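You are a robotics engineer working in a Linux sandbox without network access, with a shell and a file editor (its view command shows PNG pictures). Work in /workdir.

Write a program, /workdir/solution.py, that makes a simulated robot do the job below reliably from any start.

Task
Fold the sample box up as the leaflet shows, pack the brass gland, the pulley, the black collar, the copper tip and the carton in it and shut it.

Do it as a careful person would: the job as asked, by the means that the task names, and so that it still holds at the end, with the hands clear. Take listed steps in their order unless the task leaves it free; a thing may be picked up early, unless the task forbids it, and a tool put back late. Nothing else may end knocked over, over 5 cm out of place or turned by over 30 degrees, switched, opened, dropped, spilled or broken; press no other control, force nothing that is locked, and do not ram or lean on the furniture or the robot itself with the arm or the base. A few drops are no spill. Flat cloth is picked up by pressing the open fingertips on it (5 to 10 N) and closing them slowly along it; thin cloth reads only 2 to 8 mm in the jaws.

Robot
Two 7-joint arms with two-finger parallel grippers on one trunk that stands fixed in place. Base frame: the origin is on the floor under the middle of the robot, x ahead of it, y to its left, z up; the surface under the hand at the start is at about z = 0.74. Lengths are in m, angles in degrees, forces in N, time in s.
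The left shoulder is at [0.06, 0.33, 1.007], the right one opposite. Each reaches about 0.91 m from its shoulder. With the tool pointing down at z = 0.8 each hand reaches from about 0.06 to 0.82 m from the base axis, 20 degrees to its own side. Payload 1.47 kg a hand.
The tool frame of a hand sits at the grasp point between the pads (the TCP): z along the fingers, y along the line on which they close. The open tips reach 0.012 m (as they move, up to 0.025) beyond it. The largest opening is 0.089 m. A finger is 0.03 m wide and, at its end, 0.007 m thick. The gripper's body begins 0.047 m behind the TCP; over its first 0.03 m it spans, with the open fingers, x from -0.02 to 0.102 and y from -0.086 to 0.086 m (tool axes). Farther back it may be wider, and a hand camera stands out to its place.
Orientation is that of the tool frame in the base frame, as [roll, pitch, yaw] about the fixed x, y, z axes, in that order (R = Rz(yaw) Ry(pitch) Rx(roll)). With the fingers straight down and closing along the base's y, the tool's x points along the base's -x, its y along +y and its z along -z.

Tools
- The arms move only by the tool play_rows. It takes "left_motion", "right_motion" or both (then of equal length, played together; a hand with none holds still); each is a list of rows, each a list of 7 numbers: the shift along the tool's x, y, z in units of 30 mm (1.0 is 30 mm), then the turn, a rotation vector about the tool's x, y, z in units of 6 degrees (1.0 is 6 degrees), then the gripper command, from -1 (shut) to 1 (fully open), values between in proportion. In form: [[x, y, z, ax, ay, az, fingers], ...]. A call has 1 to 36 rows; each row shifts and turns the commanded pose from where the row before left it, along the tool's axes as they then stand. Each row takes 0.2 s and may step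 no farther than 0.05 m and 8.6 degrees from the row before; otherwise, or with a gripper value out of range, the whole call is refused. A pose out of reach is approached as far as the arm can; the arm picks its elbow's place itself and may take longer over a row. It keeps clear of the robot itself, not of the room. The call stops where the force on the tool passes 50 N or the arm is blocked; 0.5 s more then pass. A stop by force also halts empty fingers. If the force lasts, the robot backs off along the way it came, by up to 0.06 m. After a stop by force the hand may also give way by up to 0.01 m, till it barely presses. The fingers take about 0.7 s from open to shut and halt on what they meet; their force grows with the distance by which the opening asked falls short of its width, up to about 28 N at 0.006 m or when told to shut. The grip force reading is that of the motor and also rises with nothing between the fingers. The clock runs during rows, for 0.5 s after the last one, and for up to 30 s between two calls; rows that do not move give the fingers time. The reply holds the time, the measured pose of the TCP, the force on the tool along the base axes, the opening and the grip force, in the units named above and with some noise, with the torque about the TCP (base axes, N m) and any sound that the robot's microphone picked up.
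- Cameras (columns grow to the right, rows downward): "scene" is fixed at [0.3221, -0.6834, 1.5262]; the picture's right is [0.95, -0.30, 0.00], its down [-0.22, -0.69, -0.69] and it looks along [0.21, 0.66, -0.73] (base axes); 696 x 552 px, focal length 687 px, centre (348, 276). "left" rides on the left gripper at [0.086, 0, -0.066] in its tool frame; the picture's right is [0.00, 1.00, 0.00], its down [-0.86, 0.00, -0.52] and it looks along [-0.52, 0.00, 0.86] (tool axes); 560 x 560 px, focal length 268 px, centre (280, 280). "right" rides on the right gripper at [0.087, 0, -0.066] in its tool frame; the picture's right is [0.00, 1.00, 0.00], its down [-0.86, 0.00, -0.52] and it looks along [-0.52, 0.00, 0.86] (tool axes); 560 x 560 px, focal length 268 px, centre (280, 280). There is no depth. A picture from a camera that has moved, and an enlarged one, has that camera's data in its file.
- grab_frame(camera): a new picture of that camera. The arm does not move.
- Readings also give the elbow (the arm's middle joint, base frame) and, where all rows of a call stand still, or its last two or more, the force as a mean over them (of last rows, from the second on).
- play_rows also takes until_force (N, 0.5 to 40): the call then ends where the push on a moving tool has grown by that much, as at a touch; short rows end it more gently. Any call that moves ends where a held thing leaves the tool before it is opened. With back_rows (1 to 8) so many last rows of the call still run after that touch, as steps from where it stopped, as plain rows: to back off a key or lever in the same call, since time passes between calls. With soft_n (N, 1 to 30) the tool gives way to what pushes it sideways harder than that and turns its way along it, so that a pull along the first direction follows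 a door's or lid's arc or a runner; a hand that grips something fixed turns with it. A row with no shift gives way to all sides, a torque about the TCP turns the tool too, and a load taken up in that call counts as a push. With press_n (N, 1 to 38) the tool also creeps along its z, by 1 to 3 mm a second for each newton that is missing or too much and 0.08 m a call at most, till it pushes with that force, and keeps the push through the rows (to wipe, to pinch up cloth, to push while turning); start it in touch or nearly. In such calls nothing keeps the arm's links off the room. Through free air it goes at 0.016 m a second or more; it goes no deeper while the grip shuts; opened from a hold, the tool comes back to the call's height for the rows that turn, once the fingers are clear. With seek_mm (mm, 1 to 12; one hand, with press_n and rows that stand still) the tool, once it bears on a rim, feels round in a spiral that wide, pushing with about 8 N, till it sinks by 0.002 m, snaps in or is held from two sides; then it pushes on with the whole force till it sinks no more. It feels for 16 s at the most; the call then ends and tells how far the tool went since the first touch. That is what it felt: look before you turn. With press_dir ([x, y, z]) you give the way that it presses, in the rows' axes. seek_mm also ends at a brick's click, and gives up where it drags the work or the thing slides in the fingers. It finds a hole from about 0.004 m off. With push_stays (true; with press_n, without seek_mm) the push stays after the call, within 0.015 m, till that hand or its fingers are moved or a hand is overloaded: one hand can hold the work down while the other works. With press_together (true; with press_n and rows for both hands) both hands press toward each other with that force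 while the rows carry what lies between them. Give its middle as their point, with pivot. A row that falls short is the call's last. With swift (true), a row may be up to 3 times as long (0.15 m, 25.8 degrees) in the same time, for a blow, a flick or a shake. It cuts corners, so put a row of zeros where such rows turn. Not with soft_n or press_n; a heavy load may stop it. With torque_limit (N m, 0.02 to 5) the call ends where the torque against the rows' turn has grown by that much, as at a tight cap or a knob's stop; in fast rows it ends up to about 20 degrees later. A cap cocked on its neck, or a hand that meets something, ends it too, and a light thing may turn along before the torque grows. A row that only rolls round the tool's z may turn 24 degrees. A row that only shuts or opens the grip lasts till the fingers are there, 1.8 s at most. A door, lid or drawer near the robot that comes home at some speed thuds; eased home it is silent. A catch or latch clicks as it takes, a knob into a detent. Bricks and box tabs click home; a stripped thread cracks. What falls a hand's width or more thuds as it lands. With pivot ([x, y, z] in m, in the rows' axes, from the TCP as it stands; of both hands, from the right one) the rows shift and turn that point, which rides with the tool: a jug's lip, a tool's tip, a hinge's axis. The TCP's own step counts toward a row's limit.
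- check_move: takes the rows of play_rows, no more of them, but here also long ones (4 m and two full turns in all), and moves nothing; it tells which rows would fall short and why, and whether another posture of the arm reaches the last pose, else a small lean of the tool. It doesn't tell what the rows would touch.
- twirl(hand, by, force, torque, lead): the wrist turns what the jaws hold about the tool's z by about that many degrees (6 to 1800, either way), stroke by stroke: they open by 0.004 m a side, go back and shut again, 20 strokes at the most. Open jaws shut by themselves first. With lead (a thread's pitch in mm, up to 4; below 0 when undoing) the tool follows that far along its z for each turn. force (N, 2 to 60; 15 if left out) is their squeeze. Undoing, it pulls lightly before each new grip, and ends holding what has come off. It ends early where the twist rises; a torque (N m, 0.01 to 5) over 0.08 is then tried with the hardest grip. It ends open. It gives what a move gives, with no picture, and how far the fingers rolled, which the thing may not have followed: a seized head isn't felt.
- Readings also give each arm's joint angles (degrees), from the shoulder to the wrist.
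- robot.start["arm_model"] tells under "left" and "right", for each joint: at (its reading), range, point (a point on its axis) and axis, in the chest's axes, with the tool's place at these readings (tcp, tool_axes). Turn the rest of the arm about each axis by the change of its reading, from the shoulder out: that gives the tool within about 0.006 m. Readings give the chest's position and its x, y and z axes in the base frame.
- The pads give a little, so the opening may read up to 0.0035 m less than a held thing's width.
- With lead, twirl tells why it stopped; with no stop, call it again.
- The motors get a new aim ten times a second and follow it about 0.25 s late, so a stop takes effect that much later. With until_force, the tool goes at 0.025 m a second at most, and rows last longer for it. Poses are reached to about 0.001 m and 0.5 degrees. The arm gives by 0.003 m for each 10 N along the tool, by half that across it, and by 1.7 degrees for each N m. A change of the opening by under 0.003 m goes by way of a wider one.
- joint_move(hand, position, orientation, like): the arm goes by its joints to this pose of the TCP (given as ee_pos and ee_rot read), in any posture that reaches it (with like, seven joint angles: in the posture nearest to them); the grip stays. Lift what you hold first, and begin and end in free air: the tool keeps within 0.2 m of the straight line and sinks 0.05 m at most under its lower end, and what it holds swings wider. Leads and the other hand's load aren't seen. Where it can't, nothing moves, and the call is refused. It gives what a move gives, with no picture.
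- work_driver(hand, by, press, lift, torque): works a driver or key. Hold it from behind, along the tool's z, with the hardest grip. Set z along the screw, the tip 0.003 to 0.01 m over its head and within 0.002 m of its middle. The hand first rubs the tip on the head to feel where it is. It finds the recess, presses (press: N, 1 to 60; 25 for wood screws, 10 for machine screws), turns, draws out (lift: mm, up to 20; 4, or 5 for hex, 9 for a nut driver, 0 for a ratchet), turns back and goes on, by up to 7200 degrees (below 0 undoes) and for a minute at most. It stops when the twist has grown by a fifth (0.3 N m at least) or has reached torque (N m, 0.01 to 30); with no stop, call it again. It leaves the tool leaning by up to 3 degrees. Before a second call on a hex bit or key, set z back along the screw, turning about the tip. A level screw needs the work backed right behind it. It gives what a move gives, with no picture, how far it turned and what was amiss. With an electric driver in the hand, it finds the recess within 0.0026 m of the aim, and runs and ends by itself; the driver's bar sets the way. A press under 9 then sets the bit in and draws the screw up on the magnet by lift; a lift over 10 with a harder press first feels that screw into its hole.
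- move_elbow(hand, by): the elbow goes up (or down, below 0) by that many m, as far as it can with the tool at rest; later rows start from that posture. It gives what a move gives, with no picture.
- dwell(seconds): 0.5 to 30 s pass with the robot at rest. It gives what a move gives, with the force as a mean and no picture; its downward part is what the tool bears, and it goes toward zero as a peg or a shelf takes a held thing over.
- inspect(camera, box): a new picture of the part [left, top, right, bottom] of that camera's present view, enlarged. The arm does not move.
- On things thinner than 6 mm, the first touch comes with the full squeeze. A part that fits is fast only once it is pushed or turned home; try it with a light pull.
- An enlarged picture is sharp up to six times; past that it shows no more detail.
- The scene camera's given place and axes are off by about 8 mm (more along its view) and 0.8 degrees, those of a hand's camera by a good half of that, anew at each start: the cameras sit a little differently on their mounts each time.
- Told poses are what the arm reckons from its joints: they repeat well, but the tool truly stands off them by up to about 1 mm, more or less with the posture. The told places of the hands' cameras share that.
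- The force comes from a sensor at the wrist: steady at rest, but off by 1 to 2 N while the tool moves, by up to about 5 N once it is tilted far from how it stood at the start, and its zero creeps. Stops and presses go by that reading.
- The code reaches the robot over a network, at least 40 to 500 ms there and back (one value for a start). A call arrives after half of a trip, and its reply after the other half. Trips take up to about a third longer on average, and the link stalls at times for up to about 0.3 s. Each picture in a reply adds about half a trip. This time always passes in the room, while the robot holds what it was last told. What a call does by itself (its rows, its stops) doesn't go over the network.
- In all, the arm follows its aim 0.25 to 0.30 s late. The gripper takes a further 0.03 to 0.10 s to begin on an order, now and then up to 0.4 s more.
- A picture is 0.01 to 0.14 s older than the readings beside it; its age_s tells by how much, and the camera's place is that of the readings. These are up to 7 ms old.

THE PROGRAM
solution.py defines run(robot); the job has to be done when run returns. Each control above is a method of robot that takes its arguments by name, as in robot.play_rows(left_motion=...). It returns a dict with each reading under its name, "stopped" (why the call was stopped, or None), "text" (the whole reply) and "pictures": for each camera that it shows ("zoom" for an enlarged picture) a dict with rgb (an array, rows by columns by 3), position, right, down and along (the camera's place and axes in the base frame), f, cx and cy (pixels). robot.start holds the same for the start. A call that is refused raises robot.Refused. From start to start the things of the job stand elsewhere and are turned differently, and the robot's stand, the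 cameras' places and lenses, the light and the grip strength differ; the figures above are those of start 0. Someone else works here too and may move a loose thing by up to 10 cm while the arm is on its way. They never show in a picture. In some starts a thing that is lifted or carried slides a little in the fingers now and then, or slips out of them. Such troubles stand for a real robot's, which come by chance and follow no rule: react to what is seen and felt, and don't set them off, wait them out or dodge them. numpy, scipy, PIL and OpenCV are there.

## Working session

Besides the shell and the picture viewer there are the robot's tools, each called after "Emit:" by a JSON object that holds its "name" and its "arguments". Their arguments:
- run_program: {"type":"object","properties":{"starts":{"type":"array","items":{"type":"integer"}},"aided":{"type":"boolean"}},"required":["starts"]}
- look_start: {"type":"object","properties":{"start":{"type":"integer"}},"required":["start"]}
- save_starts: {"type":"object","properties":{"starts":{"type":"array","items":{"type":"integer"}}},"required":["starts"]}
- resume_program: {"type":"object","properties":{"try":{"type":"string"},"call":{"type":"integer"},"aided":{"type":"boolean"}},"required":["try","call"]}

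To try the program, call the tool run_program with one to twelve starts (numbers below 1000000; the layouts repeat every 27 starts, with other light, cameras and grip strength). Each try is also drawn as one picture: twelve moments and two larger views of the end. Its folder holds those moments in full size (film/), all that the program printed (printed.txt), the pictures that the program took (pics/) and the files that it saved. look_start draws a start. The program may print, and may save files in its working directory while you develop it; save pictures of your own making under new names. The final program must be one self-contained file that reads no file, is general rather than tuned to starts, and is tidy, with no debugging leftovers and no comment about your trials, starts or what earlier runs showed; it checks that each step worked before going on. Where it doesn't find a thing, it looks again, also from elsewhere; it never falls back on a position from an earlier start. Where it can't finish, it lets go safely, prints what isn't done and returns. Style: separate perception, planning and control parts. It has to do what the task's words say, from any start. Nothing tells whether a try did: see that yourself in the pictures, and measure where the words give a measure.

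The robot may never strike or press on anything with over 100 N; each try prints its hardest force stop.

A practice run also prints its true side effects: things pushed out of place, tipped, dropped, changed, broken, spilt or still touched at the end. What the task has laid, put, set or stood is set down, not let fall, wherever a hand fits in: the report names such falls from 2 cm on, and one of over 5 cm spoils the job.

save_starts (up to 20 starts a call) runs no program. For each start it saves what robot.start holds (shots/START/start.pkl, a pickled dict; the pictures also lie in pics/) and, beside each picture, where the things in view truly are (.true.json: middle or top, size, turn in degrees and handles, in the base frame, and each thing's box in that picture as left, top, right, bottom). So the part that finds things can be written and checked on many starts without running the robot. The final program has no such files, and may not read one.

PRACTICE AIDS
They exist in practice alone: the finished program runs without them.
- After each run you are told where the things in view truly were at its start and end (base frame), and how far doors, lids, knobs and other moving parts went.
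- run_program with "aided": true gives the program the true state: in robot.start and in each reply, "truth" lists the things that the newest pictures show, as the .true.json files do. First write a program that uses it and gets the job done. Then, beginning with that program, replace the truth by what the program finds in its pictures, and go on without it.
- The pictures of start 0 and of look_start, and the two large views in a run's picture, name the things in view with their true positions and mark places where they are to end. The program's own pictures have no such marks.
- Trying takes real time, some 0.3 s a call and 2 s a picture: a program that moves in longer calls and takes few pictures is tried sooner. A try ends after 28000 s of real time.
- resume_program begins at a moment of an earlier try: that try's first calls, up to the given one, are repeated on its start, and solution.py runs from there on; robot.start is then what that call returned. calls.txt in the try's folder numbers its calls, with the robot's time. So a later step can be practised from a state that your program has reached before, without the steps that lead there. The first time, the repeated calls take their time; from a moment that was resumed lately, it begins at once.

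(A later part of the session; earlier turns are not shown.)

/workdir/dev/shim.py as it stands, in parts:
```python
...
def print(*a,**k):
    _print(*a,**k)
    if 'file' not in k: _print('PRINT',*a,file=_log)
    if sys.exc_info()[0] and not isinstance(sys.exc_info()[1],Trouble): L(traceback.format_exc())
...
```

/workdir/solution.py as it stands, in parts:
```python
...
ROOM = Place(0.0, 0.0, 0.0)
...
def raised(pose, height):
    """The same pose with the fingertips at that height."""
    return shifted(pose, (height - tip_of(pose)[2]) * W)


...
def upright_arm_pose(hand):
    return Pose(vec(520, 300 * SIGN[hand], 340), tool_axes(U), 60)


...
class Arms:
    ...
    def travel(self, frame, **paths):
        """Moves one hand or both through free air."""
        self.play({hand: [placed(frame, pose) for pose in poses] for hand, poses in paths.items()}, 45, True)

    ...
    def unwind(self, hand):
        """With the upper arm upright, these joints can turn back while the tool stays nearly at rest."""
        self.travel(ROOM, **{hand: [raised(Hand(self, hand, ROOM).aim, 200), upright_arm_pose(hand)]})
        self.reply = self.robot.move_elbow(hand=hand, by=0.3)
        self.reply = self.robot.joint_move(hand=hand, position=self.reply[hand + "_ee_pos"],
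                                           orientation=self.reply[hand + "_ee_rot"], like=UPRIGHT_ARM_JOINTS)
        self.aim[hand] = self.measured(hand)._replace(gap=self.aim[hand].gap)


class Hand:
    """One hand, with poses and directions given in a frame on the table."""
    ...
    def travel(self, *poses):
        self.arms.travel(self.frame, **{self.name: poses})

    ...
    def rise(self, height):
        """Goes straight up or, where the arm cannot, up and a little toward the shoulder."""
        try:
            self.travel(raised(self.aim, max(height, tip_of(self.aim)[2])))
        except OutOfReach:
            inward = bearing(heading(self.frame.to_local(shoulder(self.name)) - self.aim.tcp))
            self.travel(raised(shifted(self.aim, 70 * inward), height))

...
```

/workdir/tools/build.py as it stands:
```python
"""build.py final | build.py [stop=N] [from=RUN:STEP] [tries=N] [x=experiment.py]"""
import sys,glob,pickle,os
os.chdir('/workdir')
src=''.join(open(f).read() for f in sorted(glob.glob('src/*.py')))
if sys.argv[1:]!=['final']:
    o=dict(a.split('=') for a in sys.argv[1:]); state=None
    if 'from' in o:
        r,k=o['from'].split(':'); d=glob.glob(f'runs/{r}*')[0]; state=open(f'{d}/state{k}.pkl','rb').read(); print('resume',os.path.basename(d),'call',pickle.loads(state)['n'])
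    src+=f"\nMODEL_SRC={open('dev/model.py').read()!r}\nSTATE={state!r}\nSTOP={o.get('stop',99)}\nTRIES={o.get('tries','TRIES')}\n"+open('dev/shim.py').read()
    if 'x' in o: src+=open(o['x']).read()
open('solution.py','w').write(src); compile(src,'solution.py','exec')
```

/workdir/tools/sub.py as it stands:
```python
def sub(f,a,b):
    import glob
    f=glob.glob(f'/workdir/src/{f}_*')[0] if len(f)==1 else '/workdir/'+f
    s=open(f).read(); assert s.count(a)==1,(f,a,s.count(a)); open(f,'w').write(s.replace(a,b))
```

Emit:
{"name": "run_program", "arguments": {"starts": [41,44,39,30,35], "aided": true}}

```text
start 41: the program ran to its end; ended at 134 s after 72 calls; force stops 0; side effects: none; picture: runs/099_start41/film.png
truly, at the start (base frame, m): sample box middle [0.552, -0.09, 0.741], turned -93.0 degrees; brass gland middle [0.752, 0.133, 0.753], turned -163.0 degrees; sample box inside top [0.554, -0.09, 0.743], turned -93.0 degrees; pulley middle [0.466, 0.223, 0.75], turned 106.0 degrees; black collar middle [0.573, 0.113, 0.749], turned -172.0 degrees; copper tip middle [0.573, -0.375, 0.755], turned 29.0 degrees; carton middle [0.681, -0.414, 0.751], turned 13.0 degrees; sample box left front ear middle [0.463, 0.024, 0.741], turned to -0.0 degrees (shut 90.0, open 0.0); sample box left side middle [0.557, 0.019, 0.741], turned to 0.0 degrees (shut 90.0, open 0.0); sample box right front ear middle [0.453, -0.194, 0.741], turned to -0.0 degrees (shut 90.0, open 0.0); sample box wall top middle [0.435, -0.084, 0.741], turned to -0.0 degrees (shut 90.0, open 0.0); sample box inner wall middle [0.409, -0.083, 0.741], turned to 0.0 degrees (shut 90.0, open 0.0); sample box front wall middle [0.46, -0.085, 0.741], turned to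 -0.0 degrees (shut 90.0, open 0.0); sample box left back ear middle [0.648, 0.015, 0.741], turned to 0.0 degrees (shut 90.0, open 0.0); sample box right side middle [0.547, -0.199, 0.741], turned to 0.0 degrees (shut 90.0, open 0.0); sample box back wall middle [0.644, -0.094, 0.741], turned to -0.0 degrees (shut 90.0, open 0.0)
truly, at the end (base frame, m): sample box middle [0.567, -0.002, 0.742], turned -91.0 degrees; brass gland middle [0.655, 0.264, 0.753], turned -162.0 degrees; sample box inside top [0.569, -0.002, 0.743], turned -91.0 degrees; pulley middle [0.464, 0.264, 0.75], turned 106.0 degrees; black collar middle [0.564, 0.254, 0.749], turned -169.0 degrees; copper tip middle [0.573, -0.375, 0.755], turned 29.0 degrees; carton middle [0.681, -0.414, 0.751], turned 13.0 degrees; sample box left side middle [0.568, 0.107, 0.742], turned to -0.0 degrees (shut 90.0, open 0.0); sample box right side middle [0.566, -0.112, 0.742], turned to 0.0 degrees (shut 90.0, open 0.0); sample box left back ear middle [0.66, 0.106, 0.742], turned to 0.8 degrees (shut 90.0, open 0.0); sample box right back ear middle [0.657, -0.112, 0.742], turned to 0.2 degrees (shut 90.0, open 0.0); sample box left front ear middle [0.474, 0.107, 0.742], turned to 0.3 degrees (shut 90.0, open 0.0); sample box right front ear middle [0.472, -0.111, 0.742], turned to 0.4 degrees (shut 90.0, open 0.0); sample box left lid wing middle [0.749, 0.095, 0.742], turned to 0.0 degrees (shut 90.0, open 0.0); sample box back wall middle [0.659, -0.003, 0.742], turned to 0.0 degrees (shut 90.0, open 0.0); sample box right lid wing middle [0.747, -0.103, 0.742], turned to 0.0 degrees (shut 90.0, open 0.0)
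truly, parts that move: sample box left front ear turns from 90 (shut) to 0 (open) degrees: -0 at the start, -0 to 0.3 on the way, 0.3 at the end; sample box left side turns from 90 (shut) to 0 (open) degrees: 0 at the start, 0 to 0 on the way, -0 at the end; sample box right front ear turns from 90 (shut) to 0 (open) degrees: -0 at the start, -0 to 0.4 on the way, 0.4 at the end; sample box wall top turns from 90 (shut) to 0 (open) degrees: -0 at the start, -0 to -0 on the way, -0 at the end; sample box inner wall turns from 90 (shut) to 0 (open) degrees: 0 at the start, 0 to 0 on the way, -0 at the end; sample box front wall turns from 90 (shut) to 0 (open) degrees: -0 at the start, -0 to 0.2 on the way, 0.2 at the end; sample box left back ear turns from 90 (shut) to 0 (open) degrees: 0 at the start, 0 to 0.8 on the way, 0.8 at the end; sample box right side turns from 90 (shut) to 0 (open) degrees: 0 at the start, 0 to 0 on the way, 0 at the end
reached 2

start 44: the program ran to its end; ended at 353 s after 170 calls; force stops 0; side effects: none; picture: runs/099_start44/film.png
truly, at the start (base frame, m): sample box middle [0.554, 0.112, 0.741], turned 85.0 degrees; brass gland middle [0.532, 0.376, 0.753], turned -179.0 degrees; sample box inside top [0.552, 0.113, 0.743], turned 85.0 degrees; pulley middle [0.519, 0.296, 0.75], turned 164.0 degrees; black collar middle [0.793, 0.331, 0.749], turned -133.0 degrees; copper tip middle [0.528, -0.158, 0.755], turned 169.0 degrees; carton middle [0.646, -0.045, 0.751], turned -166.0 degrees; sample box left back ear middle [0.454, 0.012, 0.741], turned to 0.0 degrees (shut 90.0, open 0.0); sample box left side middle [0.544, 0.004, 0.741], turned to -0.0 degrees (shut 90.0, open 0.0); sample box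 left lid wing middle [0.365, 0.03, 0.741], turned to 0.0 degrees (shut 90.0, open 0.0); sample box right lid wing middle [0.383, 0.227, 0.741], turned to 0.0 degrees (shut 90.0, open 0.0); sample box back wall middle [0.463, 0.121, 0.741], turned to -0.0 degrees (shut 90.0, open 0.0); sample box right back ear middle [0.473, 0.229, 0.741], turned to 0.0 degrees (shut 90.0, open 0.0); sample box left front ear middle [0.638, -0.005, 0.741], turned to -0.0 degrees (shut 90.0, open 0.0); sample box lid middle [0.377, 0.128, 0.741], turned to -0.0 degrees (shut 90.0, open 0.0); sample box lid flap middle [0.295, 0.136, 0.741], turned to -0.0 degrees (shut 90.0, open 0.0)
truly, at the end (base frame, m): sample box middle [0.563, 0.069, 0.742], turned -89.0 degrees; brass gland middle [0.53, 0.519, 0.753], turned -179.0 degrees; sample box inside top [0.565, 0.069, 0.743], turned -89.0 degrees; pulley middle [0.43, 0.509, 0.75], turned 165.0 degrees; black collar middle [0.631, 0.499, 0.749], turned -119.0 degrees; copper tip middle [0.528, -0.158, 0.755], turned 169.0 degrees; carton middle [0.6, 0.59, 0.751], turned -165.0 degrees; sample box right side middle [0.566, -0.04, 0.742], turned to -0.0 degrees (shut 90.0, open 0.0); sample box left side middle [0.561, 0.178, 0.742], turned to -0.0 degrees (shut 90.0, open 0.0); sample box right back ear middle [0.657, -0.037, 0.742], turned to 0.7 degrees (shut 90.0, open 0.0); sample box left back ear middle [0.652, 0.18, 0.742], turned to 0.4 degrees (shut 90.0, open 0.0); sample box right front ear middle [0.472, -0.042, 0.742], turned to 0.1 degrees (shut 90.0, open 0.0); sample box left front ear middle [0.466, 0.176, 0.742], turned to 1.0 degrees (shut 90.0, open 0.0); sample box right lid wing middle [0.747, -0.025, 0.742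], turned to 0.3 degrees (shut 90.0, open 0.0); sample box back wall middle [0.655, 0.072, 0.742], turned to -0.0 degrees (shut 90.0, open 0.0); sample box left lid wing middle [0.742, 0.173, 0.742], turned to 0.5 degrees (shut 90.0, open 0.0)
truly, parts that move: sample box left back ear turns from 90 (shut) to 0 (open) degrees: 0 at the start, 0 to 0.4 on the way, 0.4 at the end; sample box left side turns from 90 (shut) to 0 (open) degrees: -0 at the start, -0 to 0.2 on the way, -0 at the end; sample box left lid wing turns from 90 (shut) to 0 (open) degrees: 0 at the start, 0 to 0.5 on the way, 0.5 at the end; sample box right lid wing turns from 90 (shut) to 0 (open) degrees: 0 at the start, 0 to 0.3 on the way, 0.3 at the end; sample box back wall turns from 90 (shut) to 0 (open) degrees: -0 at the start, -0.1 to 0.1 on the way, -0 at the end; sample box right back ear turns from 90 (shut) to 0 (open) degrees: 0 at the start, 0 to 0.7 on the way, 0.7 at the end; sample box left front ear turns from 90 (shut) to 0 (open) degrees: -0 at the start, -0 to 1 on the way, 1 at the end; sample box lid turns from 90 (shut) to 0 (open) degrees: -0 at the start, -0 to -0 on the way, -0 at the end
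make room to fold: the left hand does not reach a pose
make room to fold: the black collar is not in the fingers
reached 2

start 39: the program ran to its end; ended at 170 s after 97 calls; force stops 0; side effects: none; picture: runs/099_start39/film.png
truly, at the start (base frame, m): sample box middle [0.436, 0.088, 0.741], turned -83.0 degrees; brass gland middle [0.49, 0.272, 0.753], turned 50.0 degrees; sample box inside top [0.438, 0.088, 0.743], turned -83.0 degrees; pulley middle [0.32, 0.292, 0.75], turned -107.0 degrees; black collar middle [0.297, 0.221, 0.749], turned -157.0 degrees; copper tip middle [0.415, -0.13, 0.755], turned -26.0 degrees; carton middle [0.44, -0.298, 0.751], turned 91.0 degrees; sample box right side middle [0.449, -0.02, 0.741], turned to 0.0 degrees (shut 90.0, open 0.0); sample box right front ear middle [0.355, -0.032, 0.741], turned to -0.0 degrees (shut 90.0, open 0.0); sample box right back ear middle [0.539, -0.009, 0.741], turned to 0.0 degrees (shut 90.0, open 0.0); sample box left side middle [0.423, 0.196, 0.741], turned to 0.0 degrees (shut 90.0, open 0.0); sample box left back ear middle [0.513, 0.207, 0.741], turned to 0.0 degrees (shut 90.0, open 0.0); sample box left front ear middle [0.329, 0.185, 0.741], turned to -0.0 degrees (shut 90.0, open 0.0); sample box front wall middle [0.345, 0.077, 0.741], turned to -0.0 degrees (shut 90.0, open 0.0); sample box right lid wing middle [0.628, 0.012, 0.741], turned to 0.0 degrees (shut 90.0, open 0.0); sample box wall top middle [0.319, 0.074, 0.741], turned to -0.0 degrees (shut 90.0, open 0.0)
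truly, at the end (base frame, m): sample box middle [0.443, 0.148, 0.741], turned -90.0 degrees; brass gland middle [0.492, 0.385, 0.753], turned 50.0 degrees; pulley middle [0.313, 0.384, 0.75], turned -107.0 degrees; black collar middle [0.402, 0.434, 0.749], turned -156.0 degrees; copper tip middle [0.415, -0.13, 0.755], turned -26.0 degrees; carton middle [0.44, -0.298, 0.751], turned 91.0 degrees; sample box right side middle [0.443, 0.038, 0.742], turned to 0.0 degrees (shut 90.0, open 0.0); sample box left side middle [0.443, 0.257, 0.741], turned to -0.0 degrees (shut 90.0, open 0.0); sample box right back ear middle [0.534, 0.039, 0.742], turned to 0.3 degrees (shut 90.0, open 0.0); sample box left back ear middle [0.534, 0.257, 0.742], turned to 0.2 degrees (shut 90.0, open 0.0); sample box right front ear middle [0.349, 0.039, 0.742], turned to 0.1 degrees (shut 90.0, open 0.0); sample box left front ear middle [0.349, 0.257, 0.742], turned to 0.3 degrees (shut 90.0, open 0.0); sample box right lid wing middle [0.624, 0.049, 0.742], turned to 0.0 degrees (shut 90.0, open 0.0); sample box back wall middle [0.535, 0.148, 0.742], turned to 0.0 degrees (shut 90.0, open 0.0); sample box left lid wing middle [0.624, 0.247, 0.742], turned to 0.0 degrees (shut 90.0, open 0.0); sample box front wall middle [0.351, 0.148, 0.742], turned to 0.0 degrees (shut 90.0, open 0.0)
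truly, parts that move: sample box right side turns from 90 (shut) to 0 (open) degrees: 0 at the start, 0 to 0 on the way, 0 at the end; sample box right front ear turns from 90 (shut) to 0 (open) degrees: -0 at the start, -0 to 0.1 on the way, 0.1 at the end; sample box right back ear turns from 90 (shut) to 0 (open) degrees: 0 at the start, 0 to 0.3 on the way, 0.3 at the end; sample box left side turns from 90 (shut) to 0 (open) degrees: 0 at the start, -0.1 to 0 on the way, -0 at the end; sample box left back ear turns from 90 (shut) to 0 (open) degrees: 0 at the start, 0 to 0.2 on the way, 0.2 at the end; sample box left front ear turns from 90 (shut) to 0 (open) degrees: -0 at the start, -0 to 0.3 on the way, 0.3 at the end; sample box front wall turns from 90 (shut) to 0 (open) degrees: -0 at the start, -0 to -0 on the way, 0 at the end; sample box right lid wing turns from 90 (shut) to 0 (open) degrees: 0 at the start, 0 to 0 on the way, 0 at the end
make room to fold: the pulley left the fingers
reached 2

start 30: the program ran to its end; ended at 120 s after 59 calls; force stops 0; side effects: none; picture: runs/099_start30/film.png
truly, at the start (base frame, m): sample box middle [0.571, -0.009, 0.741], turned -44.0 degrees; brass gland middle [0.427, 0.153, 0.753], turned -115.0 degrees; sample box inside top [0.573, -0.008, 0.743], turned -44.0 degrees; pulley middle [0.57, 0.324, 0.75], turned -88.0 degrees; black collar middle [0.434, 0.267, 0.749], turned 167.0 degrees; copper tip middle [0.466, -0.241, 0.755], turned 148.0 degrees; carton middle [0.491, -0.382, 0.751], turned -104.0 degrees; sample box inner wall middle [0.472, -0.112, 0.741], turned to 0.0 degrees (shut 90.0, open 0.0); sample box wall top middle [0.49, -0.094, 0.741], turned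 to -0.0 degrees (shut 90.0, open 0.0); sample box right front ear middle [0.584, -0.153, 0.741], turned to -0.0 degrees (shut 90.0, open 0.0); sample box front wall middle [0.508, -0.075, 0.741], turned to -0.0 degrees (shut 90.0, open 0.0); sample box left front ear middle [0.428, -0.001, 0.741], turned to -0.0 degrees (shut 90.0, open 0.0); sample box left side middle [0.493, 0.067, 0.741], turned to 0.0 degrees (shut 90.0, open 0.0); sample box left back ear middle [0.557, 0.132, 0.741], turned to 0.0 degrees (shut 90.0, open 0.0); sample box right side middle [0.65, -0.085, 0.741], turned to 0.0 degrees (shut 90.0, open 0.0); sample box left lid wing middle [0.626, 0.19, 0.741], turned to 0.0 degrees (shut 90.0, open 0.0)
truly, at the end (base frame, m): sample box middle [0.513, 0.062, 0.741], turned -90.0 degrees; brass gland middle [0.382, 0.346, 0.753], turned -115.0 degrees; sample box inside top [0.515, 0.062, 0.743], turned -90.0 degrees; pulley middle [0.57, 0.324, 0.75], turned -88.0 degrees; black collar middle [0.434, 0.267, 0.749], turned 167.0 degrees; copper tip middle [0.466, -0.241, 0.755], turned 148.0 degrees; carton middle [0.491, -0.382, 0.751], turned -104.0 degrees; sample box right side middle [0.514, -0.048, 0.742], turned to 0.0 degrees (shut 90.0, open 0.0); sample box left side middle [0.513, 0.171, 0.741], turned to -0.0 degrees (shut 90.0, open 0.0); sample box right back ear middle [0.605, -0.047, 0.742], turned to 0.3 degrees (shut 90.0, open 0.0); sample box left back ear middle [0.604, 0.171, 0.742], turned to 0.3 degrees (shut 90.0, open 0.0); sample box left front ear middle [0.419, 0.17, 0.742], turned to 0.5 degrees (shut 90.0, open 0.0); sample box right front ear middle [0.42, -0.048, 0.742], turned to 0.1 degrees (shut 90.0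, open 0.0); sample box right lid wing middle [0.695, -0.036, 0.742], turned to 0.1 degrees (shut 90.0, open 0.0); sample box left lid wing middle [0.694, 0.161, 0.742], turned to 0.0 degrees (shut 90.0, open 0.0); sample box back wall middle [0.605, 0.062, 0.741], turned to 0.0 degrees (shut 90.0, open 0.0)
truly, parts that move: sample box inner wall turns from 90 (shut) to 0 (open) degrees: 0 at the start, 0 to 0 on the way, 0 at the end; sample box wall top turns from 90 (shut) to 0 (open) degrees: -0 at the start, -0 to -0 on the way, 0 at the end; sample box right front ear turns from 90 (shut) to 0 (open) degrees: -0 at the start, -0 to 0.1 on the way, 0.1 at the end; sample box front wall turns from 90 (shut) to 0 (open) degrees: -0 at the start, -0 to 0.1 on the way, 0.1 at the end; sample box left front ear turns from 90 (shut) to 0 (open) degrees: -0 at the start, -0 to 0.5 on the way, 0.5 at the end; sample box left side turns from 90 (shut) to 0 (open) degrees: 0 at the start, -0.1 to 0 on the way, -0 at the end; sample box left back ear turns from 90 (shut) to 0 (open) degrees: 0 at the start, 0 to 0.3 on the way, 0.3 at the end; sample box right side turns from 90 (shut) to 0 (open) degrees: 0 at the start, 0 to 0.1 on the way, 0 at the end
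reached 2

start 35: the program ran to its end; ended at 182 s after 100 calls; force stops 0; side effects: none; picture: runs/099_start35/film.png
truly, at the start (base frame, m): sample box middle [0.499, -0.075, 0.741], turned -72.0 degrees; brass gland middle [0.608, 0.189, 0.753], turned -46.0 degrees; sample box inside top [0.501, -0.074, 0.743], turned -72.0 degrees; pulley middle [0.719, 0.24, 0.75], turned -64.0 degrees; black collar middle [0.434, 0.157, 0.749], turned 171.0 degrees; copper tip middle [0.562, -0.314, 0.755], turned 97.0 degrees; carton middle [0.704, -0.203, 0.751], turned -93.0 degrees; sample box right front ear middle [0.444, -0.208, 0.741], turned to -0.0 degrees (shut 90.0, open 0.0); sample box right side middle [0.534, -0.178, 0.741], turned to 0.0 degrees (shut 90.0, open 0.0); sample box front wall middle [0.412, -0.103, 0.741], turned to -0.0 degrees (shut 90.0, open 0.0); sample box wall top middle [0.387, -0.112, 0.741], turned to -0.0 degrees (shut 90.0, open 0.0); sample box inner wall middle [0.363, -0.12, 0.741], turned to 0.0 degrees (shut 90.0, open 0.0); sample box right back ear middle [0.62, -0.149, 0.741], turned to 0.0 degrees (shut 90.0, open 0.0); sample box back wall middle [0.586, -0.046, 0.741], turned to -0.0 degrees (shut 90.0, open 0.0); sample box left side middle [0.465, 0.029, 0.741], turned to 0.0 degrees (shut 90.0, open 0.0); sample box left front ear middle [0.375, -0.001, 0.741], turned to -0.0 degrees (shut 90.0, open 0.0)
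truly, at the end (base frame, m): sample box middle [0.511, -0.004, 0.742], turned -89.0 degrees; brass gland middle [0.618, 0.233, 0.753], turned -36.0 degrees; pulley middle [0.719, 0.24, 0.75], turned -64.0 degrees; black collar middle [0.438, 0.234, 0.749], turned 168.0 degrees; copper tip middle [0.562, -0.314, 0.755], turned 97.0 degrees; carton middle [0.609, -0.237, 0.751], turned -93.0 degrees; sample box left side middle [0.509, 0.106, 0.741], turned to -0.0 degrees (shut 90.0, open 0.0); sample box right side middle [0.512, -0.113, 0.742], turned to 0.0 degrees (shut 90.0, open 0.0); sample box left back ear middle [0.601, 0.107, 0.742], turned to 0.3 degrees (shut 90.0, open 0.0); sample box right back ear middle [0.603, -0.111, 0.742], turned to 0.3 degrees (shut 90.0, open 0.0); sample box left front ear middle [0.415, 0.104, 0.742], turned to 0.4 degrees (shut 90.0, open 0.0); sample box right front ear middle [0.418, -0.114, 0.742], turned to 0.1 degrees (shut 90.0, open 0.0); sample box left lid wing middle [0.691, 0.098, 0.742], turned to 0.0 degrees (shut 90.0, open 0.0); sample box right lid wing middle [0.693, -0.1, 0.742], turned to 0.0 degrees (shut 90.0, open 0.0); sample box back wall middle [0.603, -0.002, 0.741], turned to -0.0 degrees (shut 90.0, open 0.0); sample box front wall middle [0.419, -0.005, 0.742], turned to 0.1 degrees (shut 90.0, open 0.0)
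truly, parts that move: sample box right front ear turns from 90 (shut) to 0 (open) degrees: -0 at the start, -0 to 0.1 on the way, 0.1 at the end; sample box right side turns from 90 (shut) to 0 (open) degrees: 0 at the start, 0 to 0 on the way, 0 at the end; sample box front wall turns from 90 (shut) to 0 (open) degrees: -0 at the start, -0 to 0.1 on the way, 0.1 at the end; sample box wall top turns from 90 (shut) to 0 (open) degrees: -0 at the start, -0 to -0 on the way, -0 at the end; sample box inner wall turns from 90 (shut) to 0 (open) degrees: 0 at the start, 0 to 0 on the way, 0 at the end; sample box right back ear turns from 90 (shut) to 0 (open) degrees: 0 at the start, 0 to 0.3 on the way, 0.3 at the end; sample box back wall turns from 90 (shut) to 0 (open) degrees: -0 at the start, -0 to -0 on the way, -0 at the end; sample box left side turns from 90 (shut) to 0 (open) degrees: 0 at the start, -0.1 to 0 on the way, -0 at the end
make room to fold: the brass gland is not in the fingers
reached 2
```

```bash
cd /workdir && for d in runs/099_*; do echo ${d:5}; grep "CAL" $d/log.txt | sed 's/.*a[01]\.[0-9]* //' | python3 -c "
import sys,numpy as np
np.set_printoptions(precision=1,suppress=True,linewidth=200)
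L=[np.array(eval(l)) for l in sys.stdin]
print('   d0',L[0]-L[-1],'\n   d1',L[1]-L[-1])"; done; grep -B9 -A14 "PRINT make" runs/099_start44/log.txt | cut -c1-230 | head -60; grep -B7 "PRINT make" runs/099_start35/log.txt | cut -c1-150
```

```text
099_start30
   d0 [ 1.   1.4  0.8  0.3 -0.1 -0.   1.   6.2  0.7  0.7 -0.  -0.1] 
   d1 [-0.7  0.9 -0.2  0.2  0.  -0.   0.6  2.4  0.3  0.3 -0.1 -0.1]
099_start35
   d0 [-0.7  4.4 -0.3  0.5  0.1 -0.  -0.6  1.8  1.3  0.3  0.1 -0.1] 
   d1 [-1.7  0.2 -0.5  0.   0.2 -0.1 -0.8  1.1  0.4  0.2  0.1 -0.1]
099_start39
   d0 [ 0.2  0.5  2.1  0.1 -0.  -0.   1.1  6.3 -1.   0.7 -0.1  0.1] 
   d1 [-0.5  0.8  1.2  0.1  0.1 -0.1  2.   3.7 -0.1  0.5 -0.2  0. ]
099_start41
   d0 [-4.   8.9 -2.8  0.8  0.2  0.4 -0.2  5.6  3.3  0.9 -0.  -0.2] 
   d1 [-4.2  2.1 -3.2  0.2  0.3  0.  -0.7  5.9  2.6  0.9  0.  -0.2]
099_start44
   d0 [-0.2  0.4  0.8  0.2  0.   0.1  1.1 11.6  0.1  1.2 -0.2  0. ] 
   d1 [ 0.2  0.4  0.4  0.2  0.  -0.   3.4  6.2  1.7  0.7 -0.2  0.1]
   SPOT black collar True [789. 328.   0.] n0 a0.00 err [-4. -3. -0.] tilt 0
   SPOT brass gland True [533.1 377.5 -26.3] n32 a0.97 err [1.1 1.5 2.7] tilt 0
   SPOT copper tip True [ 528.3 -156.1    0. ] n26 a1.00 err [0.3 1.9 0. ] tilt 0
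   table [ 380. 1056. -600.  696.] stations [array([560.,  70.,   0.]), array([390.,  70.,   0.]), array([455.,  80.,   0.])] obst [(array([ 744., -512.]), array([1024.,   -8.]))]
## 1 make room to fold (resume at call 13)
14 32s R(330,-330,179)g62.7    box(1,2;0.0)  
15 34s L(499,249,150)g88.9    box(1,2;0.0)  
16 40s L(788,327,75)g62.0    box(1,2;0.0)  
17 42s L(788,329,191)g62.0    box(1,2;0.2)  left hand out of reach, approached as far as the arm can: row 3 (row 3: the arm is stretched; short by 0.01 m and 0.0 degrees) 
PRINT make room to fold: the left hand does not reach a pose
18 43s L(788,329,191)g62.0    box(1,2;0.2)  
19 44s R(330,-330,179)g62.7    box(1,2;0.2)  
20 46s L(786,329,202)g62.0 R(330,-329,214)g62.7    box(1,2;0.2)  left hand out of reach, approached as far as the arm can: row 1 (row 1: the arm is stretched; short by 0.033 m and 0.0 degrees) 
21 48s L(549,225,328)g88.9 J[81,15,-78,93,15,84,1] R(551,-225,328)g88.9    box(1,2;0.0)  
24 54s L(549,225,328)g88.9 J[63,7,-54,93,6,83,-172] R(550,-225,329)g88.9    box(1,2;0.0)  
27 57s L(339,225,328)g88.9 R(340,-226,327)g88.9    box(1,2;0.2)  
   SPOT pulley True [520.1 297.5  -0. ] n32 a1.00 err [ 1.1  1.5 -0. ] tilt 0
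   SPOT carton True [644.9 -48.8  15. ] n28 a0.68 err [-1.1 -3.8  1. ] tilt 0
   SPOT black collar True [786. 328.   0.] n0 a0.00 err [-7. -3. -0.] tilt 0
   SPOT brass gland True [533.2 377.8  29.9] n32 a1.00 err [ 1.2  1.8 -1.1] tilt 0
   SPOT copper tip True [ 528.1 -156.     0. ] n26 a1.00 err [0.1 2.  0. ] tilt 0
30 68s R(331,-331,180)g62.7 J[-48,-53,40,154,32,74,-30]    box(1,2;0.2)  
31 69s L(340,225,328)g88.9    box(1,2;0.2)  
32 75s L(786,328,75)g62.0    box(1,2;0.0)  
   SPOT black collar True [794.3 332.5   0. ] n53 a1.00 err [1.3 1.5 0. ] tilt 0
34 77s L(785,328,150)g62.0    box(1,2;0.2)  
35 79s L(793,333,76)g62.0    box(1,2;0.0)  
   SPOT black collar True [794.6 332.3  -0. ] n54 a1.00 err [ 1.6  1.3 -0. ] tilt 0
   MOVED black collar [41. 19.  0.] tilt 0
37 80s L(794,332,55)g62.0    box(1,2;0.0)  
   MOVED black collar [34. 16.  0.] tilt 0
38 83s L(794,332,10)g62.0    box(1,2;0.0)  
39 84s L(795,332,6)g0.0    box(1,2;0.0)  
PRINT make room to fold: the black collar is not in the fingers
40 86s L(795,333,150)g0.0    box(1,2;0.2)  
41 87s R(331,-331,180)g62.7    box(1,2;0.2)  
42 88s L(794,333,163)g0.0 R(330,-330,215)g62.7    box(1,2;0.0)  left hand out of reach, approached as far as the arm can: row 1 (row 1: the arm is stretched; short by 0.031 m and 0.0 degrees) 
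43 91s L(550,224,327)g88.9 R(551,-225,328)g88.4 J[-98,-19,98,92,19,85,-2]    box(1,2;0.0)  
46 97s L(551,225,328)g88.9 J[42,6,-32,92,3,83,-170] R(550,-225,328)g88.4 J[-114,-8,122,93,7,83,-174]    box(1,2;0.0)  
49 100s L(340,224,328)g88.9 R(341,-225,327)g88.4 J[-118,42,152,129,-18,89,-139]    box(1,2;0.2)  
   SPOT pulley True [519.6 297.5  -0. ] n32 a1.00 err [ 0.6  1.5 -0. ] tilt 0
   SPOT carton True [644.8 -49.5  14.9] n28 a0.68 err [-1.2 -4.5  0.9] tilt 0
   SPOT black collar True [861. 361.   0.] n0 a0.00 err [-7. -5. -0.] tilt 0
   SPOT brass gland True [532.6 377.7  28.8] n31 a1.00 err [ 0.6  1.7 -2.2] tilt 0
   SPOT copper tip True [ 527.5 -156.3    0. ] n26 a1.00 err [-0.5  1.7  0. ] tilt 0
52 104s L(341,224,328)g88.9 R(341,-225,327)g88.4    box(1,2;0.2)  
53 110s R(520,-300,320)g62.5    box(1,2;0.2)  
54 111s move_elbow right [-137.5, 4.3, 142.8, 102.0, -2.6, 81.4, 5.9] 
32 65s L(437,234,151)g43.6    box(1,0;-0.4)  
33 67s L(608,188,74)g55.7    box(1,0;-0.4)  
   SPOT brass gland True [607.5 189.3 -16.9] n44 a1.00 err [-0.5  0.3 -0.9] tilt 0
   MOVED brass gland [ 28. -37.   0.] tilt 0
35 68s L(607,189,56)g55.7    box(1,0;-0.4)  
36 71s L(607,189,8)g55.7    box(1,0;-0.4)  
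37 72s L(607,189,6)g0.0    box(1,0;-0.4)  
PRINT make room to fold: the brass gland is not in the fingers
```

```bash
cd /workdir && python3 - <<'E'
exec(open('/workdir/tools/sub.py').read())
sub('5','''        self.travel(ROOM, **{hand: [raised(Hand(self, hand, ROOM).aim, 200), upright_arm_pose(hand)]})
''','''        Hand(self, hand, ROOM).rise(200)
        self.travel(ROOM, **{hand: [upright_arm_pose(hand)]})
''')
E
awk 'length>120{print FILENAME": "FNR}' src/*.py; python3 -m pyflakes --version 2>/dev/null; python3 tools/build.py final; python3 - <<'E'
import re,ast
s=open('/workdir/solution.py').read(); t=ast.parse(s)
names=[n.name for n in ast.walk(t) if isinstance(n,(ast.FunctionDef,ast.ClassDef))]+[x.id for n in t.body if isinstance(n,ast.Assign) for x in ast.walk(n.targets[0]) if isinstance(x,ast.Name)]
print('used once:',[n for n in names if len(re.findall(r'\b'+n+r'\b',s))<2])
E
python3 tools/build.py
```

```text
used once: ['run']
```

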